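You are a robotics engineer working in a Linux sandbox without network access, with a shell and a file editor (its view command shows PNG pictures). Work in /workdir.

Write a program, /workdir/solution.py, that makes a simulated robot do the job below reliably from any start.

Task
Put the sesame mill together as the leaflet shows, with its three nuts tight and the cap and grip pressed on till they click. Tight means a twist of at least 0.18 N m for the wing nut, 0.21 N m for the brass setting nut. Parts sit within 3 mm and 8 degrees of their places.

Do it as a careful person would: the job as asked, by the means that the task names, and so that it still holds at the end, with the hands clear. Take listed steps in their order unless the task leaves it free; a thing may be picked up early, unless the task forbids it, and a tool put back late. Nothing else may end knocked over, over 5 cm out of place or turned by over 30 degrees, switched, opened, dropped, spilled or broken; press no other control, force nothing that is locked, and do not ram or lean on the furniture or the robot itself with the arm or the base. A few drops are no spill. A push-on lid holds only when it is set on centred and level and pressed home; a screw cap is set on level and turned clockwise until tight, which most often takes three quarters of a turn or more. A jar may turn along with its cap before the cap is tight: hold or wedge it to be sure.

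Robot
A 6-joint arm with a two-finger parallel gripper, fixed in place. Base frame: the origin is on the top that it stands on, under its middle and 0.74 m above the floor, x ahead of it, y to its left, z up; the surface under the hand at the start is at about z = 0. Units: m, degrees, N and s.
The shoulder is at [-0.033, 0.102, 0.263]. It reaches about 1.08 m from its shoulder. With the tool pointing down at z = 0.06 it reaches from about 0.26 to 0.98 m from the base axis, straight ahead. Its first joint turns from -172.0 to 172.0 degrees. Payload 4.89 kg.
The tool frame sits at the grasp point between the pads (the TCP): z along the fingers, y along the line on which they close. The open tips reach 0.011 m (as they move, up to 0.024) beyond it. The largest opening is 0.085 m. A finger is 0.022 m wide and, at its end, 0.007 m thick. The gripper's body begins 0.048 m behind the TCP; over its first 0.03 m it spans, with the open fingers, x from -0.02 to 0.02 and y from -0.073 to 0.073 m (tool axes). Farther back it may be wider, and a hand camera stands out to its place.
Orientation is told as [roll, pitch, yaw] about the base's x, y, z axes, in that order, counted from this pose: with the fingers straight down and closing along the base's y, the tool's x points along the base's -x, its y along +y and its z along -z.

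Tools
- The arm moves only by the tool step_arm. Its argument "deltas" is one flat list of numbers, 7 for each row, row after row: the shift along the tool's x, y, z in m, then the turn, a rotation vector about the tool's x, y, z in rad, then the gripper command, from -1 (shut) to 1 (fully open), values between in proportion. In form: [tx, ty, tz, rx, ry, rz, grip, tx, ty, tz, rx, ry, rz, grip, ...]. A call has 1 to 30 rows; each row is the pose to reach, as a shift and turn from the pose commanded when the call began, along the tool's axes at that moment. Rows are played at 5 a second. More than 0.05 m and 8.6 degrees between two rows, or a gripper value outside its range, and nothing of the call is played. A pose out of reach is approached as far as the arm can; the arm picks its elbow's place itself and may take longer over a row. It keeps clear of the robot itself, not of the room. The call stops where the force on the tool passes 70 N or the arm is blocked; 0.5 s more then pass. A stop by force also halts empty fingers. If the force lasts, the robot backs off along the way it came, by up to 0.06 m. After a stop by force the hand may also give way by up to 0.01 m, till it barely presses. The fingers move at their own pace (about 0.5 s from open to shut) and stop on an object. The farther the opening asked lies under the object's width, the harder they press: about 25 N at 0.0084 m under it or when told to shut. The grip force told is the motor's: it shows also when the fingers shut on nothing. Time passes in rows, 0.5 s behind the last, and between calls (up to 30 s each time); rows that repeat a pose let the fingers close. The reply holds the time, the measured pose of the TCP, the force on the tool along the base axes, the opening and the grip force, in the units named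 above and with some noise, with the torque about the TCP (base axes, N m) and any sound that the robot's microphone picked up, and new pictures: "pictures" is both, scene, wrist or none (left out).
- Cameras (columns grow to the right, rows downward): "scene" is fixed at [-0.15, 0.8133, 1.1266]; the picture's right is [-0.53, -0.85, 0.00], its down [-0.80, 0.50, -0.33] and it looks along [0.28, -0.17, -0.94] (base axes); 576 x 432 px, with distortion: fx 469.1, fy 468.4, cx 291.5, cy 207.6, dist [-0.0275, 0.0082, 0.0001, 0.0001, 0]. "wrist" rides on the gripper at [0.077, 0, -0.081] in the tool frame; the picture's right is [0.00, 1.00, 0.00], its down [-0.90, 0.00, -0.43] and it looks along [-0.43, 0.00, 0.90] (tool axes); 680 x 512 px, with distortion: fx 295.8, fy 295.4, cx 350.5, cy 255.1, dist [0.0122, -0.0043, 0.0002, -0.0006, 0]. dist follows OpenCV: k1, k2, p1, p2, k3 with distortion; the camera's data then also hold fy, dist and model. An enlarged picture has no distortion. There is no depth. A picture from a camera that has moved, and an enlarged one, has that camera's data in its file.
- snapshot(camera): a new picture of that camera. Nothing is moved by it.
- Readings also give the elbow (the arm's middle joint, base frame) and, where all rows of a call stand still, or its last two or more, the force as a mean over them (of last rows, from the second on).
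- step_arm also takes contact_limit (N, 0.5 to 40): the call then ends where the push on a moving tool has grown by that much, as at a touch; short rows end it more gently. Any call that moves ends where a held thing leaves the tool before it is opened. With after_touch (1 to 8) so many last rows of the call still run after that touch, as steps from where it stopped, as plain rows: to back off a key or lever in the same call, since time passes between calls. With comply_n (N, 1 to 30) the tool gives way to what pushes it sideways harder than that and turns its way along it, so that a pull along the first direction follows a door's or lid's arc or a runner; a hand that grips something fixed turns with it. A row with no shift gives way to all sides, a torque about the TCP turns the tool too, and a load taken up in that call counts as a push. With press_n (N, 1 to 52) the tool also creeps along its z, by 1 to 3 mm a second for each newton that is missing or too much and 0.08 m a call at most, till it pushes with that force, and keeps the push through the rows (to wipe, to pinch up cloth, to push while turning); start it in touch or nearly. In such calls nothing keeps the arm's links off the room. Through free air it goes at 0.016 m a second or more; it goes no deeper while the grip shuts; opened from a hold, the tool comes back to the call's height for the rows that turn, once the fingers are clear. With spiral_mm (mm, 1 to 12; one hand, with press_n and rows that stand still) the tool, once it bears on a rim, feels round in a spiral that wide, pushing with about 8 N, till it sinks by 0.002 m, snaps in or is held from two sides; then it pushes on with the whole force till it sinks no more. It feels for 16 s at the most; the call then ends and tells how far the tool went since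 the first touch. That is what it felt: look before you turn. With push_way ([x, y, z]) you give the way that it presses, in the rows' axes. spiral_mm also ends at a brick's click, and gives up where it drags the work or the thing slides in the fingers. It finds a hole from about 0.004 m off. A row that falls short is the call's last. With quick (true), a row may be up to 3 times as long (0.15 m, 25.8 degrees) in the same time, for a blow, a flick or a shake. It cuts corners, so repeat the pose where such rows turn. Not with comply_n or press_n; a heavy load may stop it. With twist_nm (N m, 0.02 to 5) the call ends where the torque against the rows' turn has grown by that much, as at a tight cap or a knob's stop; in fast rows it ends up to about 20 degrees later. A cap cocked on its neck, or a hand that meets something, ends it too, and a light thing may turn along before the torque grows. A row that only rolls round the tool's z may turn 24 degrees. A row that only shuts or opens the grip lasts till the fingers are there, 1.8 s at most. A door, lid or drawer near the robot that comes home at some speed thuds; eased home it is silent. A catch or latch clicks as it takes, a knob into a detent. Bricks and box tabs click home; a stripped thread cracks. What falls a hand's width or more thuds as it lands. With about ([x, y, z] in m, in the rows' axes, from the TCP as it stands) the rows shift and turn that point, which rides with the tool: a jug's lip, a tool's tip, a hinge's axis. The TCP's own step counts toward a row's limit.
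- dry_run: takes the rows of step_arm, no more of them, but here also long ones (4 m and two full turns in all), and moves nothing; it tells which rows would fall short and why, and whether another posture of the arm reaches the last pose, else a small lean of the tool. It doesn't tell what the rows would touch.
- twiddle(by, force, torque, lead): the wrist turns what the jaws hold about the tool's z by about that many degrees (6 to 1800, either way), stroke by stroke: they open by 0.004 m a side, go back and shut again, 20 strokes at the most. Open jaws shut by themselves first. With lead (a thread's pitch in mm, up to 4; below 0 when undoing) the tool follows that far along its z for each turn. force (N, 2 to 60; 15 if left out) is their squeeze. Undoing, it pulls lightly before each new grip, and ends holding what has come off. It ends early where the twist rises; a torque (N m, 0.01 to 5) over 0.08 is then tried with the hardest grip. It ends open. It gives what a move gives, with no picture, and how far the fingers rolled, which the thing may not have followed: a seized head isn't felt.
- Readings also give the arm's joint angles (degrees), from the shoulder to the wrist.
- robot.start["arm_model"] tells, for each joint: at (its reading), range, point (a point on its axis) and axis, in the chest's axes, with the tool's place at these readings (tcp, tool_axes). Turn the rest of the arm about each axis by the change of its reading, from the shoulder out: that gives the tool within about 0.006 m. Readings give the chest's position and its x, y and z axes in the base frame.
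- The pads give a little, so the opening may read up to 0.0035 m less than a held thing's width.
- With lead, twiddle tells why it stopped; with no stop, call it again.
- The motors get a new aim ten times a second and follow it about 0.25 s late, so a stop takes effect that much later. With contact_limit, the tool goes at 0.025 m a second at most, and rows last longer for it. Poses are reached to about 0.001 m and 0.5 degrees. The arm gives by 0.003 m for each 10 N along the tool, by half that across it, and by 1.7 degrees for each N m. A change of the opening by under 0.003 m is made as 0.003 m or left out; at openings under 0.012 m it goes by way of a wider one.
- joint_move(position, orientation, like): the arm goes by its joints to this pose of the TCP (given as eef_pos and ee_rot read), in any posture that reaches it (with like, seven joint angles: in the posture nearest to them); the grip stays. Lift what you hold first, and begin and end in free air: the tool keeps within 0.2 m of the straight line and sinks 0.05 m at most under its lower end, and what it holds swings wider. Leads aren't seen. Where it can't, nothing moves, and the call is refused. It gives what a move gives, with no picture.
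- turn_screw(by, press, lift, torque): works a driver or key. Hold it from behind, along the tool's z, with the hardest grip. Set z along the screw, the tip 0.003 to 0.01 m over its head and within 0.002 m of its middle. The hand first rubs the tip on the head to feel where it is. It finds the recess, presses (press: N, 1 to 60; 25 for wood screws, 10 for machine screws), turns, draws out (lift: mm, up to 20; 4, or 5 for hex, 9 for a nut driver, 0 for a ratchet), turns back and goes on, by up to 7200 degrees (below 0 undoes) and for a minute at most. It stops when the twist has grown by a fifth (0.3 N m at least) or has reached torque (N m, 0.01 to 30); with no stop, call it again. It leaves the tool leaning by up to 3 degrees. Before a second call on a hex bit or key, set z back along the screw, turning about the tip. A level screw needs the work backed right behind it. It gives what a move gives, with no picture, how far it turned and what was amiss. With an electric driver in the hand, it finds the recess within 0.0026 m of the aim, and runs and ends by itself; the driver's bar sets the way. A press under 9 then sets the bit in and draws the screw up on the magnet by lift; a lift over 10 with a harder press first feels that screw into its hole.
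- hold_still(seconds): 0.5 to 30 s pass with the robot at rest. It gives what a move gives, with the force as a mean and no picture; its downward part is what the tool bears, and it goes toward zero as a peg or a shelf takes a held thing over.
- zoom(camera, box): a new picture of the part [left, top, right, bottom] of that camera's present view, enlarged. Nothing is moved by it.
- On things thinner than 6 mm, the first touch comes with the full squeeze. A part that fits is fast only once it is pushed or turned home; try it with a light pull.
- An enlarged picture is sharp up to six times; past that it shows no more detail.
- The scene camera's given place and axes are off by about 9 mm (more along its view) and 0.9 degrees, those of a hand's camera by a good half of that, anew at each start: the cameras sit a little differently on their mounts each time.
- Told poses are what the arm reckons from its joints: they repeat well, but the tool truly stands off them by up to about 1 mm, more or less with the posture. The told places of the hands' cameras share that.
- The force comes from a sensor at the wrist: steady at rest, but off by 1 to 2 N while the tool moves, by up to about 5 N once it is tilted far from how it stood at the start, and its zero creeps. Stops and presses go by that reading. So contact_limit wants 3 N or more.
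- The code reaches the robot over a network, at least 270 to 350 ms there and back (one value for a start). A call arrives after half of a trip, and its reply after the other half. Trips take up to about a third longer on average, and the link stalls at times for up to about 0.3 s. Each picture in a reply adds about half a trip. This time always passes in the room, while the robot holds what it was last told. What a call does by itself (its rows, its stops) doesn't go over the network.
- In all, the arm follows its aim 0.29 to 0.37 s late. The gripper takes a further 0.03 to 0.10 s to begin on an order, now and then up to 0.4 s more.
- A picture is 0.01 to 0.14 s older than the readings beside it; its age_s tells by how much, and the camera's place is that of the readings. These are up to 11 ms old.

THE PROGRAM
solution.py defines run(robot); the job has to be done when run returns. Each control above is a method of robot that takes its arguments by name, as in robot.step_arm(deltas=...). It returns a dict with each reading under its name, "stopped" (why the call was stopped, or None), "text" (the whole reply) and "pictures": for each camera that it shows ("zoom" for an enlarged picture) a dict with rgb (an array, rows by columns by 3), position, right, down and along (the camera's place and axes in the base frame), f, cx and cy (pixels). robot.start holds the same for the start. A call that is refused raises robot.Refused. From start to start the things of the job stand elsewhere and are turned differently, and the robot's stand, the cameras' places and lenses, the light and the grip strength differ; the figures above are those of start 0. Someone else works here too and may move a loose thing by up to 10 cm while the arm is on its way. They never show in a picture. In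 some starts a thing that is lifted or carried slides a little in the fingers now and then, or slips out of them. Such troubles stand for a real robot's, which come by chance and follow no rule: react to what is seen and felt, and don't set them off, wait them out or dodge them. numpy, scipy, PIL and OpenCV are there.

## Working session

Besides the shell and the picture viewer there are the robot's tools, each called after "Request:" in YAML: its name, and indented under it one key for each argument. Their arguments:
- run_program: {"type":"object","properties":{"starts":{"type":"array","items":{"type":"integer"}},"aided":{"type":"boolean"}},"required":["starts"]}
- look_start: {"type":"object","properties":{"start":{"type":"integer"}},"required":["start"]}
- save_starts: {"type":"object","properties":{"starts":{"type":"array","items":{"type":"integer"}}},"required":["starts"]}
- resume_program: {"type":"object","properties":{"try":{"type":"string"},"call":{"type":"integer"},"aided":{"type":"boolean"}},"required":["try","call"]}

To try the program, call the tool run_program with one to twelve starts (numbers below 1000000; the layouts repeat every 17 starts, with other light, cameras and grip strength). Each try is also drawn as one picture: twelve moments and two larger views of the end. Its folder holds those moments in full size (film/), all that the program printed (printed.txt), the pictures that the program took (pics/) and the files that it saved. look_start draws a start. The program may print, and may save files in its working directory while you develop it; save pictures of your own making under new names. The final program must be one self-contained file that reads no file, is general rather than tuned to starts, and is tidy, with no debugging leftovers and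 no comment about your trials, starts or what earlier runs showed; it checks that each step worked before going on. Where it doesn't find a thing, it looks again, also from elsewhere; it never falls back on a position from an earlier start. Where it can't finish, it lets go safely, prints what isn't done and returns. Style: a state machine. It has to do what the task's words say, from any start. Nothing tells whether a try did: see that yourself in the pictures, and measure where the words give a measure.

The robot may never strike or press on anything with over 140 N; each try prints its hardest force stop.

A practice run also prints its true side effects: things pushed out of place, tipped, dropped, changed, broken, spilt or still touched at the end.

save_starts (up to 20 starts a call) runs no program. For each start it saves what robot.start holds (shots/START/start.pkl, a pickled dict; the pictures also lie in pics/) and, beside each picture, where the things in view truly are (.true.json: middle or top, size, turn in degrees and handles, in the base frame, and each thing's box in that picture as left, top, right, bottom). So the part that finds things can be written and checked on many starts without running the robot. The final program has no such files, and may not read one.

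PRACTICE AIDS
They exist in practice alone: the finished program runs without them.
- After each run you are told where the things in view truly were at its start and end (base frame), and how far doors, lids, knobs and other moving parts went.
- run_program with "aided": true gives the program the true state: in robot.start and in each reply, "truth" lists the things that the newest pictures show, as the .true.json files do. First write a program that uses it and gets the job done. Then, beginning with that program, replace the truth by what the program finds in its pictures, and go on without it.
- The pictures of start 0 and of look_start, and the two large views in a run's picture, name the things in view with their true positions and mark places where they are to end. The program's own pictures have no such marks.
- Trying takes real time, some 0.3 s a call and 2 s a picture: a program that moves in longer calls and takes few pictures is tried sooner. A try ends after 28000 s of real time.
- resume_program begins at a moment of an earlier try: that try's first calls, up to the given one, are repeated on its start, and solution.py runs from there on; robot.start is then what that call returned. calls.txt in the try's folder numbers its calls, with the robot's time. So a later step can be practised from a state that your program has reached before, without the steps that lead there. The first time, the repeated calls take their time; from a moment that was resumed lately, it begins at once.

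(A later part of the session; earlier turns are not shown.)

```bash
cd /workdir && cat src/b_vision.py src/c_arm.py
```

```text
# ---------------------------------------------------------------- seeing

CAMERA_MOUNT = shift(76.9, 0, -81.8) @ turn(y=-25.47) @ turn(z=90)
CAMERA_SIZE, CAMERA_CENTRE, CAMERA_FOCAL = np.array([680, 512]), np.array([350.5, 255.1]), 295.8
FINE_REACHES = 1.5, 0.8, 0.5

# Tints are log(red / green) and log(blue / green), counted from those of the table.
TINTS = {'table': (0, 0), 'wood': (0.065, -0.13), 'brass': (-0.03, -0.42), 'grey': (-0.18, 0.26), 'red': (0.72, 0.19),
         'blue': (-0.5, 0.67), 'orange': (0.4, -0.45), 'green': (-0.7, 0.1)}


def colour_miss(tint, colour):
    """How much farther the tint lies from this colour than from the nearest one."""
    return length(tint - TINTS[colour]) - length(tint - list(TINTS.values())).min()


def camera_pose(picture):
    pose = shift(*np.multiply(picture['position'], 1000))
    axes = np.array([picture['right'], picture['down'], picture['along']], float).T
    pose[:3, :3] = Rotation.from_matrix(axes).as_matrix()
    return pose


class View:
    """A picture from the hand's camera, with the pose of the tool and the opening at that moment."""

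    def __init__(self, picture, tool_position, gap, mount):
        self.rgb, self.gap, self.mount = picture['rgb'], gap, mount
        self.focal, self.centre = picture['f'], np.array([picture['cx'], picture['cy']])
        self.tool = camera_pose(picture) @ inverse(CAMERA_MOUNT)
        self.tool[:3, 3] = tool_position
        self.size = np.array(self.rgb.shape[1::-1])
        self.image = cv2.GaussianBlur(np.log(self.rgb.astype(np.float32) + 20), (0, 0), 0.8)
        self._fields = {}

    @property
    def camera(self):
        return self.tool @ self.mount

    @cached_property
    def clear(self):
        """1 where the picture is not covered by the fingers."""
        clear = np.ones(self.rgb.shape[:2], np.float32)
        signs = np.array(list(product((-1, 1), repeat=3)))
        for middle, half in hand_shape(self.gap, whole=False).blocks:
            corners = self.project(carry(self.tool, middle + signs * (half + 1.5))).clip(-5000, 5000)
            cv2.fillConvexPoly(clear, cv2.convexHull(corners.astype(np.int32)), 0.0)
        return clear

    def project(self, points, mount=None):
        local = carry(inverse(self.tool @ (self.mount if mount is None else mount)), points)
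        return local[..., :2] / np.maximum(local[..., 2:], 1.0) * self.focal + self.centre

    def scale(self, point):
        """Pixels to the mm at this point."""
        return self.focal / max(carry(inverse(self.camera), point)[2], 20.0)

    def frames(self, pixels, border=3):
        return ((pixels > border) & (pixels < self.size - 1 - border)).all(-1)

    def hidden(self, points, solids):
        """Which points lie out of the picture, or behind the fingers or one of the (shape, pose) solids."""
        rays = self.camera[:3, 3] - points
        steps = np.r_[np.arange(1, 12), np.arange(12, 40, 2), np.arange(40, 260, 4)]
        steps = np.minimum(steps[None, :], 0.9 * length(rays)[:, None])
        samples = points[:, None] + (rays / length(rays)[:, None])[:, None] * steps[..., None]
        hidden = ~self.frames(self.project(points))
        for shape, pose in [(hand_shape(self.gap, whole=False), self.tool), *solids]:
            local = carry(inverse(pose), samples)
            low, high = shape.bounds
            near = ((local > low) & (local < high)).all(-1)
            inside = np.zeros_like(near)
            inside[near] = shape.contains(local[near], 0.45)
            hidden |= inside.any(1)
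        return hidden

    def edges(self, shape, pose, solids=()):
        """The shape's edge points that show here (own frame), and their unit normals in the picture."""
        points, tangents = shape.edges(carry(inverse(pose), self.camera[:3, 3]))
        shown = ~self.hidden(carry(pose, points), [(shape, pose), *solids])
        points, tangents = points[shown], tangents[shown]
        along = self.project(carry(pose, points + 0.1 * tangents)) - self.project(carry(pose, points))
        return points, along[:, ::-1] * (-1, 1) / (length(along)[:, None] + 1e-9)

    def field(self, blur):
        blur = round(max(blur, 0.5) * 2) / 2
        if blur not in self._fields:
            self._fields[blur] = edge_field(self.image, blur)
        return self._fields[blur]

    def nearest_edges(self, pixels, normals, reach):
        """For each pixel the best edge within reach along its normal: how far off it is, and its strength."""
        offsets = np.arange(-np.ceil(reach) - 1.5, np.ceil(reach) + 1.6, 0.5)
        along = normals[:, ::-1] * (-1, 1)
        grid = (pixels[:, None, None] + normals[:, None, None] * offsets[None, :, None, None]
                + along[:, None, None] * np.array([-1.5, 0, 1.5])[None, None, :, None])
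        grid = grid.reshape(len(pixels), -1, 2).astype(np.float32)
        values = cv2.remap(self.image, grid[..., 0], grid[..., 1], cv2.INTER_CUBIC, borderMode=cv2.BORDER_REPLICATE)
        values = values.reshape(len(pixels), len(offsets), 3, 3).mean(2)
        slope = length(values[:, 2:] - values[:, :-2])
        before, here, after, offsets = slope[:, :-2], slope[:, 1:-1], slope[:, 2:], offsets[2:-2]
        peaks = np.where((here >= before) & (here > after), here, 0)
        best = np.argmax(np.sqrt(peaks) * np.exp(-0.8 * (offsets / reach) ** 2), 1)
        rows = np.arange(len(pixels))
        a, b, c = before[rows, best], here[rows, best], after[rows, best]
        return offsets[best] + np.clip(0.25 * (a - c) / np.minimum(a - 2 * b + c, -1e-9), -0.5, 0.5), peaks[rows, best]

    def tints(self, points):
        """The tints at these points; not a number where the picture doesn't show them or is burnt out."""
        pixels = self.project(points)
        x, y = np.moveaxis(np.round(pixels).astype(int).clip(0, self.size - 1), -1, 0)
        logs = np.log(self.rgb[y, x] + 8.0)
        shown = self.frames(pixels) & (self.clear[y, x] > 0) & (self.rgb[y, x].max(-1) < 252)
        return np.where(shown[..., None], logs[..., ::2] - logs[..., 1:2], np.nan)


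def median_tint(views, points, least=0.0):
    """The tint at these points; None unless the pictures show the least share of them."""
    tints = np.vstack([view.tints(points) for view in views])
    shown = ~np.isnan(tints[:, 0])
    return np.median(tints[shown], 0) if shown.mean() > least else None


def edge_field(image, blur):
    """For each pixel, how surely an edge runs there, times the cosine and sine of twice its normal's angle."""
    dx = cv2.Sobel(image, cv2.CV_32F, 1, 0, scale=1 / 8)
    dy = cv2.Sobel(image, cv2.CV_32F, 0, 1, scale=1 / 8)
    xx, yy, xy = (np.einsum('ijk,ijk->ij', a, b) for a, b in ((dx, dx), (dy, dy), (dx, dy)))
    field = np.dstack([xx - yy, 2 * xy]) / (xx + yy + 0.05 ** 2)[..., None]
    return cv2.GaussianBlur(field, (0, 0), blur)


def doubled(normals):
    return np.c_[normals[:, 0] ** 2 - normals[:, 1] ** 2, 2 * normals[:, 0] * normals[:, 1]]


def scan(views, shape, pose, reach, turns=(0,), solids=(), axes=None):
    """The pose whose edges match best on a grid of shifts along two axes (level ones if left out) and of turns."""
    axes = np.eye(3)[:2] if axes is None else np.array(axes)
    step = max(reach / 16, 0.4)
    grid = np.arange(-reach, reach + step / 2, step)
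    shifts = np.stack(np.meshgrid(grid, grid), -1).reshape(-1, 2) @ axes
    best, best_score = pose, -np.inf
    for angle in turns:
        turned, total, count = turned_about(pose[:3, 3], 0, 0, angle) @ pose, np.zeros(len(shifts)), 0
        for view in views:
            points, normals = view.edges(shape, turned, solids)
            pixels = view.project(carry(turned, points)[None] + shifts[:, None]).astype(np.float32)
            if len(points):
                field = view.field(0.6 * step * view.scale(pose[:3, 3]))
                found = cv2.remap(field, pixels[..., 0], pixels[..., 1], cv2.INTER_LINEAR)
                total, count = total + np.einsum('ijk,jk->i', found, doubled(normals)), count + len(points)
        if total.max() / max(count, 30) > best_score:
            best, best_score = shift(*shifts[total.argmax()]) @ turned, total.max() / max(count, 30)
    return best


def edge_score(view, shape, pose, solids):
    """How well the shape's edges match the picture in this pose."""
    points, normals = view.edges(shape, pose, solids)
    x, y = np.round(view.project(carry(pose, points))).astype(int).T
    return np.sum(view.field(0.4 * view.scale(pose[:3, 3]))[y, x] * doubled(normals)) / max(len(points), 30)


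def refine(views, shape, model, leeway, reaches=FINE_REACHES, solids=()):
    """Fits a model's numbers to the shape's edges, and tells the share of edge points that then lie on an edge.

    model(numbers) gives the shape's pose and the camera's mount (None: as it is); the numbers start at 0
    and are expected to stay within their leeway.
    """
    numbers, leeway, share = np.zeros(len(leeway)), np.array(leeway, float), 0.0
    for reach in reaches:
        pose, mount = model(numbers)
        pairs, expected = [], 0
        for view in views:
            points, normals = view.edges(shape, pose, solids)
            if len(points):
                pixels, scale = view.project(carry(pose, points), mount), view.scale(pose[:3, 3])
                offsets, strength = view.nearest_edges(pixels, normals, max(reach * scale, 1.5))
                good, spread = strength > 0.025, max(reach * scale / 3, 0.5)
                targets = pixels + normals * offsets[:, None]
                pairs.append((view, points[good], targets[good], normals[good] / spread))
                expected += len(points)
        if sum(len(pair[1]) for pair in pairs) < 12:
            return numbers, 0.0

        def misses(trial):
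            pose, mount = model(trial)
            return np.concatenate([((view.project(carry(pose, points), mount) - targets) * normals).sum(1)
                                   for view, points, targets, normals in pairs])

        def residuals(trial):
            miss = misses(trial)
            return np.r_[np.sign(miss) * np.sqrt(np.log1p(miss ** 2)), trial / leeway]

        numbers = least_squares(residuals, numbers, max_nfev=12, xtol=1e-4, ftol=1e-4).x
        share = np.sum(np.abs(misses(numbers)) < 1.8) / expected
    return numbers, share


def yaw_period(shape, pose):
    """The turn about the vertical after which the shape looks the same in this pose; 0 if it always does."""
    return shape.period if abs(pose[2, 2]) > 0.97 else 360


def fit(views, shape, pose, reach, twist=0, solids=(), rise=0.01, sway=0.01):
    """Where a thing lies near pose, and how well it matches there.

    It is sought within reach and twist, and may stand higher or lower by about rise, and tilt by about sway.
    """
    period = yaw_period(shape, pose)
    pose = scan(views, shape, pose, reach, np.linspace(-twist, twist, twist + 1) if period else (0,), solids)

    def model(n):
        return shift(*n[:3]) @ turned_about(carry(pose, shape.middle), *n[3:]) @ pose, None

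    leeway = 3, 3, rise, sway, sway, 10 if period else 0.01
    numbers, share = refine(views, shape, model, leeway, (5, 3.5, 2.3) * (sway > 1) + FINE_REACHES, solids)
    return model(numbers)[0], share


class Match(NamedTuple):
    """How well a thing in this pose fits some pictures: merit counts the strength of the edges as well."""
    pose: np.ndarray
    share: float
    merit: float


def match(views, shape, pose, reach, solids, **leeway):
    pose, share = fit(views, shape, pose, reach, 4, solids, **leeway)
    return Match(pose, share, share * np.mean([edge_score(view, shape, pose, solids) for view in views]))


def best_first(matches):
    return sorted(matches, key=lambda found: -found.merit)


class Plan:
    """Pictures laid onto level planes, on a grid in the frame of origin, to search for a shape's level edges."""

    def __init__(self, views, origin, x_range, y_range, cell=1.0, margin=0.0):
        self.views, self.origin, self.cell = views, origin, cell
        self.xs, self.ys = (np.arange(low - margin, high + margin, cell) for low, high in (x_range, y_range))
        self.within = np.outer(self.ys == self.ys.clip(*y_range), self.xs == self.xs.clip(*x_range))
        self._layers = {}

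    def free_cells(self, solids):
        """The cells within the ranges where none of the (shape, pose) solids stands."""
        covered, size = np.zeros(self.within.shape, np.uint8), round(9 / self.cell)
        for shape, pose in solids:
            points = carry(inverse(self.origin) @ pose, shape.cloud)
            cells = (points[np.abs(points[:, 2] - 16) < 15, :2] - (self.xs[0], self.ys[0])) / self.cell
            for x, y in np.unique(np.round(cells).astype(int), axis=0):
                cv2.circle(covered, (int(x), int(y)), size // 4, 1, -1)
        covered = cv2.morphologyEx(covered, cv2.MORPH_CLOSE, np.ones((size, size)))
        outlines, _ = cv2.findContours(covered, cv2.RETR_EXTERNAL, cv2.CHAIN_APPROX_SIMPLE)
        return self.within & (cv2.drawContours(covered, outlines, -1, 1, -1) == 0)

    def warp(self, view, image, z):
        lens = np.array([[view.focal, 0, view.centre[0]], [0, view.focal, view.centre[1]], [0, 0, 1]])
        grid = np.array([[self.cell, 0, self.xs[0]], [0, self.cell, self.ys[0]], [0, 0, z], [0, 0, 1]])
        mapping = lens @ (inverse(view.camera) @ self.origin)[:3] @ grid
        return cv2.warpPerspective(image, mapping, (len(self.xs), len(self.ys)),
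                                   flags=cv2.INTER_LINEAR | cv2.WARP_INVERSE_MAP)

    def layer(self, z):
        """The edge field at this height, as a mean over the pictures that show each cell."""
        if z not in self._layers:
            total, count = 0.0, 0.0
            for view in self.views:
                shown = cv2.erode(self.warp(view, view.clear, z), np.ones((5, 5))) > 0.99
                total = total + edge_field(self.warp(view, view.image, z), 0.7) * shown[..., None]
                count = count + shown
            self._layers[z] = total / np.maximum(count, 1)[..., None].astype(np.float32)
        return self._layers[z]

    def matches(self, shape, rest, count, free=None):
        """The poses, rest shifted and turned level, where the shape's edges match best on the free cells."""
        rest = shift(*-carry(rest, shape.middle)[:2]) @ rest
        (points, tangents), period = shape.from_above(rest), yaw_period(shape, rest)
        radius = length(points[:, :2]).max()
        pool = int(np.clip(radius / self.cell / 14, 1, 8))
        cell, heights = self.cell * pool, 2 * np.round(points[:, 2] / 2)
        half, steps = int(radius / cell) + 2, int(np.ceil(np.radians(period) * radius / (1.5 * cell))) or 1
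        layers = {z: np.pad(cv2.blur(self.layer(z), (pool | 1, pool | 1))[::pool, ::pool] * (pool | 1) ** 0.6,
                            ((half, half), (half, half), (0, 0))).transpose(2, 0, 1).copy() for z in set(heights)}
        xs, ys = self.xs[::pool], self.ys[::pool]
        best, best_yaw = np.full((len(ys), len(xs)), -1.0, np.float32), np.zeros((len(ys), len(xs)))
        for yaw in np.arange(steps) * period / steps:
            cells = np.round(carry(turn(z=yaw), points)[:, :2] / cell).astype(int) + half
            score = np.zeros_like(best)
            for (x, y), z, weights in zip(cells, heights, -doubled(carry(turn(z=yaw), tangents)) / len(points)):
                for layer, weight in zip(layers[z], weights):
                    cv2.scaleAdd(layer[y:y + len(ys), x:x + len(xs)], weight, score, score)
            best_yaw[score > best] = yaw
            best = np.maximum(best, score)
        if free is not None:
            best[~free[::pool, ::pool]] = -1
        found = []
        while len(found) < count and best.max() > 0.03:
            y, x = np.unravel_index(best.argmax(), best.shape)
            found.append(self.origin @ upright(xs[x], ys[y], 0, best_yaw[y, x]) @ rest)
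            cv2.circle(best, (int(x), int(y)), int(max(10, radius / 3) / cell), -1.0, -1)
        return found

# ---------------------------------------------------------------- moving

FIRST_AXIS, SHOULDER_HEIGHT, WRIST_OFFSET = np.array([60.0, 0, 0]), 263.0, 133.7
UPPER_ARM, FOREARM, WRIST_LINK, WRIST_TO_TCP, ARM_RADIUS = 425.0, 392.0, 100.0, 242.0, 60.0
SHUT, FULL_OPENING, ROLL_LIMIT, HOVER, TRAVEL_HEIGHT = 0.0, 85.0, 168.0, 55.0, 250.0


class Setback(Exception):
    """A step did not go as it should."""


def posture(tool):
    """For a pose of the tool: the first joint, the last joint, and the way from the shoulder to the wrist."""
    wrist = tool[:3, 3] - WRIST_TO_TCP * tool[:3, 2] - FIRST_AXIS
    first = bearing(wrist) - np.degrees(np.arcsin(min(WRIST_OFFSET / length(wrist[:2]), 1)))
    across = heading(first + 90)
    outward = np.cross(tool[:3, 2], across)
    outward /= length(outward) + 1e-9
    roll = np.degrees(np.arctan2(tool[:3, 1] @ outward, -tool[:3, 0] @ outward))
    return first, roll, wrist - WRIST_LINK * outward - WRIST_OFFSET * across - SHOULDER_HEIGHT * UP


def wrist_roll(start, goal):
    """About how far the tool rolls between two poses, going the way round that the last joint allows."""
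    (first0, roll0, _), (first1, roll1, _) = posture(start), posture(goal)
    return roll1 - roll0 - wrap(first1 - first0)


def upper_arm_rise(way):
    """The upper arm's angle over the level, for this way from the shoulder to the wrist."""
    stretch = length(way)
    bend = (UPPER_ARM ** 2 + stretch ** 2 - FOREARM ** 2) / (2 * UPPER_ARM * stretch)
    return np.arcsin(way[2] / stretch) + np.arccos(np.clip(bend, -1, 1))


def reach_error(tool):
    """0 where the arm has room for this pose; 1 where it is too far out, -1 where it is too near the robot."""
    first, _, way = posture(tool)
    if length(way) > UPPER_ARM + FOREARM - 12:
        return 1
    return -1 if way @ heading(first) < 0 or length(way) < 163 or np.degrees(upper_arm_rise(way)) > 103 else 0


def forearm(tool):
    """Points along the middle of the forearm and the wrist's housings, for this pose of the tool."""
    first, _, way = posture(tool)
    shoulder, rise, across = FIRST_AXIS + SHOULDER_HEIGHT * UP, upper_arm_rise(way), heading(first + 90)
    elbow, end = shoulder + UPPER_ARM * (np.cos(rise) * heading(first) + np.sin(rise) * UP), shoulder + way
    bend, wrist = end + WRIST_OFFSET * across, carry(tool, (0, 0, -WRIST_TO_TCP))
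    return np.vstack([np.linspace(elbow, end, 14), np.linspace(end - 30 * across, bend, 6), np.linspace(bend, wrist, 4)])


def reachable(tool):
    return reach_error(tool) == 0 and abs(posture(tool)[1]) < ROLL_LIMIT


def within_reach(tool):
    """The pose, moved toward or away from the robot until the arm has room to spare."""
    outward = heading(bearing(tool[:3, 3] - FIRST_AXIS))
    for _ in range(60):
        error = reach_error(shift(*(10 * outward)) @ tool) + reach_error(shift(*(-10 * outward)) @ tool)
        if not error:
            break
        tool = shift(*(-5 * np.sign(error) * outward)) @ tool
    return tool


def hand_at(position, yaw, lean=0.0, toward=0.0):
    """The tool with its fingers down, or leaning so that they point toward that bearing."""
    return shift(*position) @ turn(*(heading(toward - 90) * lean)) @ turn(z=yaw) @ FINGERS_DOWN


def way(start, goal, level=False):
    """Waypoints from one pose in free air to another, over everything on the table; level keeps a held part so."""
    def climb(pose):
        reach = length((pose[:3, 3] - FIRST_AXIS)[:2])
        inward = heading(bearing(pose[:3, 3] - FIRST_AXIS)) * (np.clip(reach, 500, 720) - reach)
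        return [within_reach(raised(pose, max(115 - pose[2, 3], 0))),
                shift(*inward) @ raised(pose, max(TRAVEL_HEIGHT - pose[2, 3], 0))]

    up, down = climb(start), climb(goal)[::-1]
    swing = -wrist_roll(up[-1], down[0])
    swing += wrap(yaw_of(goal @ inverse(start)) - swing)
    parts = np.linspace(0, 1, int(abs(swing) / 23.5) + 2)[1:-1] if level else []
    across = [within_reach(shift(*((1 - part) * up[-1] + part * down[0])[:3, 3]) @ turn(z=swing * part)
                           @ shift(*-start[:3, 3]) @ start) for part in parts]
    return [*up, *across, *down, goal]


def clearance(tool, gap, cloud):
    return hand_shape(round(gap)).distance(carry(inverse(tool), cloud))


def room(tool, gap, cloud):
    """How clear hand and arm stay on the way down to this pose; below 0 where it can't get there."""
    if not (reachable(tool) and reachable(raised(tool, HOVER)) and abs(posture(tool)[1]) < ROLL_LIMIT - 6):
        return -1.0
    near, links = cloud[length(cloud[:, :2] - tool[:2, 3]) < 290], forearm(tool)
    by_the_arm = min(cdist(links, cloud[cloud[:, 2] > 45]).min(), links[:, 2].min() - 10) - ARM_RADIUS
    return min(by_the_arm, *(clearance(raised(tool, height), gap, near) for height in (0, 20, 45)))


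class Arm:
    """The robot's controls, with the commanded pose kept track of."""

    def __init__(self, robot):
        self.robot, self.mount, self.clicks = robot, CAMERA_MOUNT, 0
        self._read(robot.start)
        self.aim, self.opening, self.exact = self.pose, self.gap, False

    def _read(self, reply):
        self.reply, self.stopped = reply, reply['stopped']
        self.pose = shift(*np.multiply(reply['eef_pos'], 1000))
        self.pose[:3, :3] = Rotation.from_euler('xyz', reply['ee_rot'], degrees=True).as_matrix()
        self.pose = self.pose @ FINGERS_DOWN
        self.gap = reply['finger_gap'] * 1000
        self.force, self.twist = np.array(reply['contact_force']), -self.pose[:3, 2] @ reply['torque']
        self.clicks += sum(line.startswith('heard') and ('snap' in line or 'click' in line)
                           for line in reply['text'].splitlines())

    def _deltas(self, poses, openings):
        deltas = []
        for pose, opening in zip(poses, openings):
            step = inverse(self.aim) @ pose
            deltas += [*step[:3, 3] / 1000, *np.radians(turn_vector(step)),
                       np.clip(2 * opening / FULL_OPENING - 1, -1, 1)]
        return [float(value) for value in deltas]

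    def play(self, poses, openings=None, **options):
        """One call through these poses; tells whether it ran to its end."""
        openings = [self.opening] * len(poses) if openings is None else openings
        self._read(self.robot.step_arm(deltas=self._deltas(poses, openings), **options))
        self.opening = openings[-1]
        fell_short = 'out of reach' in self.reply['text']
        if fell_short or 'press_n' in options:
            self.aim = self.pose
        else:
            self.aim = poses[-1] if self.stopped is None else self._nearest([self.aim, *poses])
        ended = self.stopped is None and not fell_short
        self.exact &= ended and 'press_n' not in options
        return ended

    def _nearest(self, poses):
        """The place on the way through these poses that the tool has got to."""
        way = [start @ shift(*(part * step[:3, 3])) @ turn(*(part * turn_vector(step)))
               for start, step in ((start, inverse(start) @ end) for start, end in zip(poses, poses[1:]))
               for part in np.linspace(0, 1, 25)]
        return min(way, key=lambda pose: np.sum(((pose - self.pose) * (57, 57, 57, 1)) ** 2))

    def route(self, start, goal, step):
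        """Poses on the straight way to goal."""
        swing = np.cross(start[:3, 2], goal[:3, 2])
        swing *= np.degrees(np.arctan2(length(swing), start[:3, 2] @ goal[:3, 2])) / (length(swing) + 1e-12)
        expected = wrist_roll(start, goal)
        roll = expected + wrap(yaw_of(inverse(turn(*swing) @ start) @ goal) - expected)
        way = goal[:3, 3] - start[:3, 3]
        only_rolls = length(way) < 0.01 and length(swing) < 0.01
        turning = np.hypot(roll, length(swing)) / (20 if only_rolls else 8)
        count = int(np.ceil(max(length(way) / step, turning, 1)))
        origin = shift(*-start[:3, 3]) @ start
        return [shift(*(start[:3, 3] + way * part)) @ turn(*(swing * part)) @ origin @ turn(z=roll * part)
                for part in np.arange(1, count + 1) / count]

    def move(self, *goals, opening=None, step=45.0, rest=0, **options):
        """Goes through the goals on straight lines; tells whether it got there."""
        poses, start = [], self.aim
        for goal in goals:
            poses, start = poses + self.route(start, goal, step), goal
        poses += [start] * rest
        if opening is not None:
            self.opening = opening
        calls = -(-len(poses) // 30)
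        size = -(-len(poses) // calls)
        return all(self.play(poses[first:first + size], **options) for first in range(0, len(poses), size))

    def go(self, *goals, **options):
        """A move through free air."""
        if not self.move(*goals, **options):
            raise Setback('the arm was stopped on its way: ' + str(self.stopped or 'out of reach'))

    def can_go(self, *goals):
        """Asks the robot whether it can follow the straight lines through these goals."""
        poses, start = [], self.aim
        for goal in goals:
            way = self.route(start, goal, 45.0)
            poses, start = poses + way[:0:-8][::-1] + way[:len(way) == 1], goal
        return 'fall short' not in self.robot.dry_run(deltas=self._deltas(poses, [self.opening] * len(poses)))['text']

    def sync(self):
        """In free air: makes the commanded pose exactly known again after a stop."""
        if not self.exact:
            angles = Rotation.from_matrix((self.aim @ FINGERS_DOWN)[:3, :3]).as_euler('xyz', degrees=True)
            self._read(self.robot.joint_move(position=(self.aim[:3, 3] / 1000).tolist(), orientation=angles.tolist(),
                                             like=self.reply['joint angles']))
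            self.exact = self.stopped is None

    def land(self, goal):
        """Comes to rest at goal; the joints stick in short moves, so a miss is mended by a new run-up."""
        self.go(goal, rest=2)
        for attempt in range(3):
            if apart(self.pose, goal) < 0.5:
                return
            aside = shift(*(heading(bearing(goal[:3, 3] - FIRST_AXIS) + 60 + 120 * attempt) * 7 + 3 * UP)) @ goal
            self.go(aside, aside, goal, rest=3)

    def wait(self, seconds=0.5):
        self._read(self.robot.hold_still(seconds=seconds))

    def set_opening(self, opening):
        self.play([self.aim] * 2, [opening] * 2)

    def look(self, point=None, radius=None):
        """A picture of what lies within radius of point; of the camera's whole field if they are left out."""
        low, high = np.zeros(2), CAMERA_SIZE
        if point is not None:
            local = carry(inverse(self.pose @ self.mount), point)
            depth = max(local[2], 30.0)
            half = np.minimum(max(CAMERA_FOCAL * radius / depth, 43) * CAMERA_SIZE / CAMERA_SIZE[1], CAMERA_SIZE / 2)
            middle = np.clip(local[:2] / depth * CAMERA_FOCAL + CAMERA_CENTRE, half, CAMERA_SIZE - half)
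            low, high = middle - half, middle + half
        reply = self.robot.zoom(camera='wrist', box=[int(value) for value in (*low, *high)])
        return View(reply['pictures']['zoom'], self.pose[:3, 3], self.gap, self.mount)
```

```bash
cd /workdir && cat src/d_scene.py src/e_parts.py
```

```text
# ---------------------------------------------------------------- the bench

def green_spots(rgb, camera, focal, centre):
    """Where on the table the large green patches of a picture lie, the largest first."""
    red, green, blue = cv2.split(cv2.GaussianBlur(rgb, (0, 0), 1).astype(np.float32) + 4)
    mask = ((green > 1.3 * red) & (green > 1.03 * blue)).astype(np.uint8)
    _, _, stats, middles = cv2.connectedComponentsWithStats(cv2.morphologyEx(mask, cv2.MORPH_OPEN, np.ones((3, 3))))
    spots = []
    for area, middle in sorted(zip(stats[1:, cv2.CC_STAT_AREA], map(tuple, middles[1:])), reverse=True):
        ray = camera[:3, :3] @ (*((middle - centre) / focal), 1)
        depth = (35 - camera[2, 3]) / min(ray[2], -1e-3)
        spot = camera[:3, 3] + depth * ray
        if area * (depth / focal) ** 2 > 2500 and 250 < length(spot[:2]) < 1000:
            spots.append(spot)
    return spots


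def calibrate(views, mill):
    """The mill's pose and the camera's true mount, from pictures of the mill at different turns of the wrist."""
    marks = np.array([(x, y, DECK_TOP) for x in (-45, 55) for y in (-80, 80)])
    pixels = [view.project(carry(fit([view], MILL, mill, 24, 3, rise=5)[0], marks)) for view in views]
    leeway = np.array([20, 20, 0.02, 5, 6, 6, 6, 1, 1, 1])

    def model(n):
        return shift(*n[:3]) @ mill @ turn(z=n[3]), CAMERA_MOUNT @ shift(*n[4:7]) @ turn(*n[7:])

    def residuals(n):
        pose, mount = model(n)
        return np.r_[np.ravel([view.project(carry(pose, marks), mount) - seen for view, seen in zip(views, pixels)]),
                     n / leeway]

    rough = least_squares(residuals, np.zeros(10), loss='soft_l1', f_scale=2).x
    for view in views:
        view.mount = model(rough)[1]
    numbers, share = refine(views, MILL, lambda n: model(rough + n), leeway, (2.5, 1.5, 0.8, 0.6))
    return *model(rough + numbers), share


def leaflet_shape():
    """A board that leans back; its frame lies at the middle of its front edge."""
    shape = Shape(3.0)
    for z in range(0, 265, 15):
        shape.block(z / 2, 193, -210, 210, z, z + 15)
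    return shape


LEAFLET = leaflet_shape()
# Where a loose part may come to lie, in the mill's frame: the height, and the ranges of x and y.
TABLE = 0.0, (-380, 300), (-520, 520)
FLOORS = [TABLE, (PLATE_TOP, (-124, 64), (-60, 60)), (DECK_TOP, (-50, 58), (-DECK_SIDE, DECK_SIDE))]


def find_leaflet(view, mill, table_tint):
    """Where the leaflet stands behind the mill: the place with paper within its outline and wood round it."""
    rim = [(y, 8) for y in range(-195, 196, 15)] + [(y, z) for y in (-202, 202) for z in range(15, 90, 10)]
    within = np.array([(0.6 * z, y, z) for y, z in rim])
    without = np.array([(-8, y, 0) if z == 8 else (0.6 * z, y * 1.1, z) for y, z in rim])
    shifts = np.stack(np.meshgrid(np.arange(70, 300, 6), np.arange(-240, 240, 8), 0), -1).reshape(-1, 1, 3)

    def paper(points, yaw):
        tints = view.tints(carry(mill, carry(turn(z=yaw), points) + shifts)) - table_tint
        return np.nan_to_num(np.clip((tints[..., 1] - tints[..., 0]) / 0.22 - 1, -1, 1)).sum(1)

    yaws = np.arange(-20, 21, 2)
    scores = np.array([paper(within, yaw) - paper(without, yaw) for yaw in yaws])
    turned, shifted = np.unravel_index(scores.argmax(), scores.shape)
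    return mill @ upright(*shifts[shifted, 0], yaws[turned])


class Bench:
    """What is known of where things are, and the looking that finds it out."""

    def __init__(self, arm, parts):
        self.arm, self.parts = arm, parts
        self.mill = self.leaflet = self.table_tint = None

    def solids(self, but=None):
        return [(MILL, self.mill)] + [(part.shape, part.pose) for part in self.parts
                                      if part is not but and part.pose is not None]

    def cloud(self, but=None):
        """Points on all that the hand must not touch."""
        slope = [(z / 2 - 6, y, z) for y in range(-220, 221, 10) for z in range(0, 271, 10)]
        return np.vstack([carry(self.leaflet, slope)] + [carry(pose, shape.cloud) for shape, pose in self.solids(but)])

    def way_out(self, part):
        """The level shift that takes a part clear of the deck's overhang."""
        x, y, z = carry(inverse(self.mill) @ part.pose, part.shape.cloud).T
        under = np.max(DECK_SIDE + 6 - np.abs(y[(np.abs(x - 4) < 59) & (z < 46)]), initial=0.0)
        return self.mill[:3, 1] * np.sign(y.mean()) * (under if under < 40 else 0.0)

    def confirm(self, part):
        """Measures a loose part from near by; tells whether it stands about where it was."""
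        view = self.arm.look(part.middle(), part.radius + 12)
        pose, share = fit([view], part.shape, part.pose, 6, 4, self.solids(but=part))
        DEBUG('confirm', part, view, part.pose, pose, (pose - part.pose)[:3, 3], share)
        if share > part.least_share:
            part.pose = pose
        return share > part.least_share

    def rise(self, height=TRAVEL_HEIGHT):
        """The commanded pose, raised to this height if it is lower."""
        return within_reach(shift(z=max(height - self.arm.aim[2, 3], 0)) @ self.arm.aim)

    def look_down(self, point, yaw, height, radius=None):
        """A picture of a place from above it, or from as near there as the hand has room."""
        stand = within_reach(hand_at((*point[:2], height), yaw))
        while abs(posture(stand)[1]) > ROLL_LIMIT - 10:
            stand = stand @ turn(z=20)
        if self.leaflet is None:
            self.arm.go(self.rise(), stand, opening=FULL_OPENING, rest=2)
        else:
            self.arm.go(*way(self.arm.aim, self.clear_stand(stand)), opening=FULL_OPENING, rest=2)
        return self.arm.look(None if radius is None else point, radius)

    def clear_stand(self, stand):
        """The pose, moved up and toward the mill's front till nothing is near the hand."""
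        cloud = self.cloud()
        for _ in range(20):
            if room(stand, FULL_OPENING, cloud) > 15 and carry(inverse(self.mill), stand[:3, 3])[0] < 200:
                return stand
            stand = within_reach(shift(*(-10 * self.mill[:3, 0] + 15 * UP * (stand[2, 3] < 300))) @ stand)
        return self.rise()

    def mill_guesses(self):
        """Places where the mill may be: what the fixed camera shows first, then all round the robot."""
        picture = self.arm.robot.snapshot(camera='scene')['pictures']['scene']
        yield from green_spots(picture['rgb'], camera_pose(picture), picture['f'],
                               np.array([picture['cx'], picture['cy']]))[:3]
        for angle in (0, 35, -35, 70, -70):
            self.arm.go(self.rise(380))
            view = self.look_down(heading(bearing(self.arm.pose[:3, 3]) + angle) * 550, 0, 380)
            yield from green_spots(view.rgb, view.camera, view.focal, view.centre)[:2]

    def find_mill(self):
        for guess in self.mill_guesses():
            self.arm.go(self.rise(340))
            view = self.look_down(guess, bearing(guess) - 60, 340, 230)
            plan = Plan([view], shift(*guess[:2]), (-260, 260), (-260, 260), 2.0)
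            for pose in plan.matches(MILL, shift(), 2):
                pose, share = fit([view], MILL, pose, 6, 2, rise=8)
                if share > 0.5 and self.measure_mill(shift(z=-pose[2, 3]) @ pose):
                    return
        raise Setback('the mill is not to be seen')

    def measure_mill(self, mill):
        middle, views = carry(mill, (-15, 0, 60)), []
        above = carry(mill, (0, 0, 235))
        straight = posture(hand_at(above, 0))[0]
        offsets = {150: (0, 0, 0), 90: (-50, 70, 0), 30: (-70, 0, 0), -30: (0, 0, -50), -90: (-50, -70, 0), -150: (0, 0, 0)}
        stands = [hand_at(above, straight + angle) @ shift(*offset) for angle, offset in offsets.items()]
        stands.append(hand_at(carry(mill, (-110, 0, 230)), yaw_of(mill), 25, yaw_of(mill)))
        for stand in stands:
            self.arm.go(stand, rest=3)
            views.append(self.arm.look(middle, 100))
        self.mill, self.arm.mount, share = calibrate(views, mill)
        return share > 0.6

    def survey(self, yaw=0.0):
        """Finds the leaflet and the loose parts that stand upright; gives its pictures of the whole table."""
        places = [(-170, -310), (80, -310), (80, -105), (80, 105), (80, 310), (-170, 310), (-170, 105), (-170, -105)]
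        yaw += yaw_of(self.mill)
        views = [self.look_down(carry(self.mill, (*place, 0)), yaw, 300, 175) for place in places]
        if self.leaflet is None:
            table = np.stack(np.meshgrid(np.arange(-280, 90, 10), np.arange(-400, 400, 10), 0), -1).reshape(-1, 3)
            self.table_tint = median_tint(views, carry(self.mill, table))
            view = self.look_down(carry(self.mill, (130, 0, 0)), yaw, 380)
            self.leaflet = find_leaflet(view, self.mill, self.table_tint)
        self.locate(views)
        return views

    def locate(self, views):
        """Gives each loose part, the large ones first, the free place on the table where it matches best."""
        loose, plan = [part for part in self.parts if not part.mounted], Plan(views, self.mill, *TABLE[1:])
        for part in loose:
            part.pose = None
        for part in sorted(loose, key=lambda part: -part.radius):
            found = best_first(self.matches(part, part.shape, plan, [shift()], 8, 0.0))
            DEBUG_FOUND(part, found)
            if found and found[0].share > 0.55:
                part.pose = found[0].pose

    def matches(self, part, shape, plan, rests, count, colour_slack):
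        """Places on a plan that have the part's colour, and its edges as it lies in one of the rests."""
        solids = self.solids(but=part)
        free = plan.free_cells([(LEAFLET, self.leaflet), *solids])
        for pose in [pose for rest in rests for pose in plan.matches(shape, rest, count, free)]:
            middle, body = part.middle(pose), carry(pose, part.shape.body)
            views = sorted(plan.views, key=lambda view: length(view.project(middle) - view.size / 2))[:3]
            views = [view for view in views if view.frames(view.project(middle))]
            tint = median_tint(views, body[body[:, 2] >= np.quantile(body[:, 2], 0.6)], 0.4) if views else None
            if views and (tint is None or colour_miss(tint - self.table_tint, part.colour) <= colour_slack):
                squat = part.radius < 15 and yaw_period(shape, pose) > shape.period
                for angle in (0, 90) if squat else (0,):
                    yield match(views, shape, turned_about(middle, 0, 0, angle) @ pose, 1 + part.radius / 12, solids)

    def matches_near(self, part, views, middle, reach, count, cell):
        """The part's matches within reach of a place, on the table or on the mill and whichever way up."""
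        found, middle = [], carry(inverse(self.mill), middle)
        for z, *ranges in FLOORS:
            xs, ys = (np.clip(span, mean - reach, mean + reach) for span, mean in zip(ranges, middle))
            if np.ptp(xs) and np.ptp(ys):
                plan = Plan(views, raised(self.mill, z), xs, ys, cell, part.radius)
                found += self.matches(part, part.shape.whole, plan, part.rests, count, 0.2)
        return best_first(found)

    def search(self, part, middle):
        """Looks for a part round a place, from two sides."""
        yaw = posture(hand_at((*middle[:2], 300), 0))[0]
        self.hunt(part, [self.look_down(middle, yaw + side, 300, 175) for side in (-45, 45)], middle, 170)

    def hunt(self, part, views, middle, reach):
        """Examines the places that look most like the part in these pictures, till one of them holds it."""
        part.pose, tried = None, []
        found = self.matches_near(part, views, middle, reach, 4, 1.0)
        DEBUG_FOUND(part, found)
        for guess in [part.middle(guess.pose) for guess in found if guess.share > part.least_share - 0.1]:
            if part.pose is None and len(tried) < 3 and all(length((guess - old)[:2]) > part.radius for old in tried):
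                tried.append(guess)
                part.pose = self.examine(part, guess)

    def examine(self, part, middle):
        """How the part lies at this place, seen from near by and three sides; None if it isn't there."""
        yaw, height = posture(hand_at(middle, 0))[0], middle[2] + 95 + part.radius / 2
        views = [self.look_down(middle, yaw + side, height, part.radius + 22) for side in (120, 0, -120)]
        return self.judge(part, views, middle)

    def judge(self, part, views, middle):
        found = self.matches_near(part, views, middle, 8 + part.radius / 4, 1, max(0.5, part.radius / 50))
        DEBUG_FOUND(part, found)
        if not found:
            return None
        propped = match(views, part.shape.whole, found[0].pose, 1, self.solids(but=part), rise=5, sway=10)
        best = propped if propped.merit > 1.3 * found[0].merit else found[0]
        DEBUG('examine', part, views[1], found[0].pose, best.pose, [found[0].merit, propped.merit], best.share)
        return best.pose if best.share > part.least_share + 0.04 and best.merit > 0.1 else None

    def face_mill(self, side):
        """Goes to where the camera sees the mill aslant from the front, this far to its left."""
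        yaw = yaw_of(self.mill)
        stand = hand_at(carry(self.mill, (-110, side, 215)), yaw, 25, yaw)
        if apart(self.arm.aim, stand) > 1:
            self.arm.go(self.rise(215), stand, opening=FULL_OPENING, rest=3)

    def off_seat(self, part, seat):
        """Measures how far a part in the mill is from its seat, along the way it goes in; None if it isn't there."""
        self.face_mill(part.seat[1, 3])
        out = -self.mill[:3, 0] if part.kind == 'drawer' else UP
        view = self.arm.look(part.middle(seat) + 6 * out, part.radius + 14)
        solids = self.solids(but=part)
        poses = [shift(*(out * off)) @ seat @ stance for stance in part.stances for off in np.arange(-1, 20, 0.7)]
        pose = max(poses, key=lambda pose: edge_score(view, part.shape, pose, solids))

        def model(n):
            return shift(*(n[:3] + out * n[3])) @ pose @ turn(z=n[4]), None

        numbers, share = refine([view], part.shape, model, (0.1, 0.1, 0.1, 1.0, 5 if part.shape.period else 0.01),
                                solids=solids)
        pose = model(numbers)[0]
        DEBUG('seated', part, view, seat, pose, np.r_[(pose - seat)[:3, 3], yaw_of(inverse(seat) @ pose)], share)
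        if share < part.least_share:
            return None
        part.pose = pose
        return (pose - seat)[:3, 3] @ out


# ---------------------------------------------------------------- the parts

ANY_SIDE, BY_THE_SIDES, BY_THE_ENDS = range(0, 360, 15), (90, 270), (0, 180)
OFF_THE_FLATS = [angle + half for angle in range(-45, 46, 15) for half in (0, 180)]


class Hold(NamedTuple):
    """A way to grip a part: tool is in the part's frame, width lies between the pads, a low cost is better."""
    tool: np.ndarray
    width: float
    cost: float

    @property
    def opening(self):
        return min(max(self.width + 11, 16), FULL_OPENING)

    def corners(self):
        """The corners of the hand, shut on the part and open, in the tool frame."""
        return np.vstack([hand_shape(round(gap)).corners for gap in (self.width, self.opening)]).reshape(-1, 3)


def holds(width, floor, sides, leans=(0,), spot=(0, 0), cost=0.0):
    """Holds that close on a spot of a part from these sides, with no corner of a finger lower than floor.

    A lean over 0 raises the camera's side of the hand. Earlier leans are better.
    """
    def tips(lean):
        height = floor + 9 * np.sin(np.radians(abs(lean))) + abs(lean) / 25
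        return shift(-lean / 12, 0, height) @ FINGERS_DOWN @ turn(y=lean)

    return [Hold(shift(*spot) @ turn(z=side - 90) @ tips(lean) @ shift(z=-tip_reach(width)), width, cost + 3 * rank)
            for rank, lean in enumerate(leans) for side in sides]


def drawer_holds():
    by_the_box = [holds(52, 12, BY_THE_SIDES, (0, 15), (x, 0), abs(x) / 10) for x in (0, -15, 15, 28)]
    by_a_wall = [holds(4, 22, BY_THE_SIDES, (0, 15), (x, y), 6 + abs(x) / 10) for x in (0, -25) for y in (-24, 24)]
    return sum(by_the_box + by_a_wall, holds(14, 16, BY_THE_SIDES, (0, 15), (-61, 0), 8))


def hopper_holds():
    """They pinch its sloping wall."""
    return [Hold(turn(z=side) @ shift(32, 0, 20) @ turn(y=45) @ turn(z=half) @ FINGERS_DOWN @ shift(z=-tip_reach(2)), 3, 0)
            for side in ANY_SIDE for half in (-90, 90)]


def ring_holds(width, leans):
    """Low holds, and high ones for a ring that stands against the mill's plate."""
    return holds(width, 1.5, ANY_SIDE, leans) + holds(width, PLATE_TOP + 0.5, ANY_SIDE, (0, -10, 10), cost=15)


HOLDS = {
    'drawer': drawer_holds(),
    'bush': ring_holds(16, (30, 0, -20)),
    'disc': holds(56, 1.3, OFF_THE_FLATS, (30, 0, -20)) + holds(50, 1.3, BY_THE_SIDES, (0, -20), cost=4),
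    'runner': holds(20, 35, ANY_SIDE, (0, 20, -20)),
    'housing': holds(44, 32.5, ANY_SIDE, (30, 0, -20)),
    'spacer': ring_holds(16, (0, 15, 26, -20)),
    'wing nut': holds(14, 2, BY_THE_SIDES, (0, 15, -15, 26)) + holds(34, 10, BY_THE_ENDS, (0, 15, -15), cost=12),
    'hopper': hopper_holds(),
    'crank': (holds(28, 1.5, BY_THE_SIDES, (0, 15, -15)) + holds(14, 1.5, BY_THE_SIDES, (0, 15, -15), (32, 0), 9)
              + holds(14, 1.5, BY_THE_SIDES, (0, 15, -15), (46, 0), 12)),
    'collar': holds(22, 1.3, ANY_SIDE, (0, 15, -15, 26, -26)),
    'nut': ring_holds(32, (0, 15, -15, -26)),
    'cap': ring_holds(16, (0, 15, -15, -26)),
    'grip': holds(27, 14, ANY_SIDE, (0, 15, -15, 26, -26))}


def across(width, z, x=0.0, sides=range(0, 180, 30)):
    """Places where the pads can meet a part from two sides: frames that close along their y, and the width."""
    return [(upright(x, 0, z, side), width) for side in sides]


def through(height, x, y):
    return [(shift(x, y, height / 2) @ turn(x=90), height)]


PINCHES = {
    'drawer': (sum((across(52, z, x, [0]) for x in (-30, 0, 30) for z in (8, 26)), [])
               + through(34, 0, -20) + through(34, 0, 20)),
    'bush': across(16, 6.5), 'spacer': across(16, 6), 'collar': across(22, 4), 'cap': across(16, 5),
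    'disc': across(50, 6, sides=[0]) + across(56, 6, sides=[60, 90, 120]),
    'runner': across(20, 25) + across(20, 45) + across(56, 6),
    'housing': across(70, 20) + across(44, 38),
    'wing nut': across(34, 14, sides=[90]),
    'hopper': across(51, 6),
    'crank': across(28, 6, 0, [0]) + across(14, 6, 32, [0]) + through(12, 0, -10) + through(12, 0, 10),
    'nut': across(32, 9),
    'grip': across(27, 26) + across(21, 7)}
COLOURS = {'drawer': 'wood', 'grip': 'wood', 'bush': 'brass', 'nut': 'brass', 'housing': 'red', 'cap': 'red',
           'collar': 'blue'}
# The share of its edges that a close picture of a part has to show; wood and bright metal have soft ones.
LEAST_SHARES = {'drawer': 0.33, 'grip': 0.33, 'hopper': 0.33, 'crank': 0.38}


class Thread(NamedTuple):
    pitch: float
    travel: float  # how far over its seat the nut first takes the thread
    tight: float  # the twist in N m that it is given


THREADS = {'wing nut': Thread(1.0, 6.0, 0.31), 'nut': Thread(1.25, 7.5, 0.33)}
SNAP_TRAVEL = {'cap': 1.0, 'grip': 1.4}
# The ways in which a part may stand turned on its seat; the crank droops till its nut is tight.
STANCES = {'wing nut': [turn(z=angle) for angle in range(-90, 90, 6)],
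           'disc': [turn(z=angle) for angle in range(-90, 90, 6)],
           'runner': [turn(z=angle) for angle in range(-30, 30, 5)],
           'crank': [turn(y=angle) for angle in range(0, 15, 2)]}

# The other ways in which a part may lie after a fall; a plain ring is the same either way up.
ON_SIDE, ON_OTHER_SIDE, ON_HEAD = turn(x=90), turn(x=-90), turn(x=180)
TUMBLES = {'drawer': [ON_SIDE, ON_OTHER_SIDE, ON_HEAD, turn(y=90)],
           'bush': [ON_SIDE], 'spacer': [ON_SIDE], 'collar': [ON_SIDE],
           'disc': [ON_SIDE, turn(y=90), ON_HEAD],
           'runner': [turn(x=110)],
           'housing': [ON_SIDE @ turn(z=roll) for roll in (-20, 0, 20)] + [ON_HEAD],
           'wing nut': [ON_SIDE @ turn(z=roll) for roll in (-18, 18)],
           'hopper': [turn(x=58), ON_HEAD],
           'crank': [turn(y=2.8) @ ON_SIDE, turn(y=2.8) @ ON_OTHER_SIDE, turn(y=-8) @ ON_HEAD],
           'nut': [ON_SIDE, ON_HEAD], 'cap': [ON_SIDE, ON_HEAD], 'grip': [turn(x=83), ON_HEAD]}


class Part:
    """One part: where it belongs in the mill's frame, and where it is now in the base frame."""

    def __init__(self, name, kind, seat, entry):
        self.name, self.kind, self.seat = name, kind, seat
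        self.entry = entry  # height of its foot where it first meets the mill
        self.shape, self.holds, self.colour = SHAPES[kind], HOLDS[kind], COLOURS.get(kind, 'grey')
        self.thread = THREADS.get(kind)
        self.travel = self.thread.travel if self.thread else SNAP_TRAVEL.get(kind, 0.0)
        self.stances = STANCES.get(kind, [turn()])
        self.rests = [raised(rest, -carry(rest, self.shape.cloud)[:, 2].min()) for rest in [turn(), *TUMBLES[kind]]]
        self.height = self.shape.bounds[1][2]
        self.least_share = LEAST_SHARES.get(kind, 0.48)
        self.pose, self.steps = None, 0
        self.mounted, self.fastened, self.done = False, not self.travel, False

    def middle(self, pose=None):
        return carry(self.pose if pose is None else pose, self.shape.middle)

    @property
    def radius(self):
        return length(np.subtract(*self.shape.bounds)) / 2

    def foot(self):
        return carry(self.pose, self.shape.cloud)[:, 2].min()

    def pinch_holds(self):
        """Holds with level jaws and any lean, whichever way up the part lies; a shallow one costs more."""
        for frame, width in PINCHES[self.kind]:
            at = self.pose @ frame
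            slope = abs(at[2, 1])
            if slope < 0.36:
                level = hand_at(at[:3, 3] - UP * slope * width / 2, bearing(at[:3, 1]) - 90)
                width *= np.sqrt(1 - slope ** 2)
                for half, lean, off, depth in product((0, 180), range(-30, 61, 10), (-6, 0, 6), (1, 3, 6, 10)):
                    tool = level @ turn(z=half) @ turn(y=lean) @ shift(off, 0, depth - tip_reach(width))
                    yield Hold(inverse(self.pose) @ tool, width, 9 / depth + abs(off) / 6 + abs(lean) / 40)


def leaflet_order():
    left, right = shift(y=STUD_OFFSET), shift(y=-STUD_OFFSET)
    return [
        Part('drawer', 'drawer', shift(z=PLATE_TOP), PLATE_TOP + 15),
        Part('brass bush', 'bush', shift(z=DECK_TOP), AXLE_TOP),
        Part('lower disc', 'disc', upright(0, 0, DECK_TOP, 90), AXLE_TOP),
        Part('runner', 'runner', upright(0, 0, 67, 91), AXLE_TOP),
        Part('housing', 'housing', upright(0, 0, DECK_TOP, 90), AXLE_TOP),
        Part('first spacer', 'spacer', right @ shift(z=62), STUD_TOP),
        Part('second spacer', 'spacer', left @ shift(z=62), STUD_TOP),
        Part('first wing nut', 'wing nut', right @ shift(z=74), STUD_TOP),
        Part('second wing nut', 'wing nut', left @ shift(z=74), STUD_TOP),
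        Part('hopper', 'hopper', shift(z=86), AXLE_TOP),
        Part('crank', 'crank', upright(0, 0, 122, -90), AXLE_TOP),
        Part('blue collar', 'collar', shift(z=134), AXLE_TOP),
        Part('brass setting nut', 'nut', shift(z=142), AXLE_TOP),
        Part('axle cap', 'cap', shift(z=160), AXLE_TOP),
        Part('crank grip', 'grip', shift(0, -CRANK_THROW, 134), 146.0)]
```

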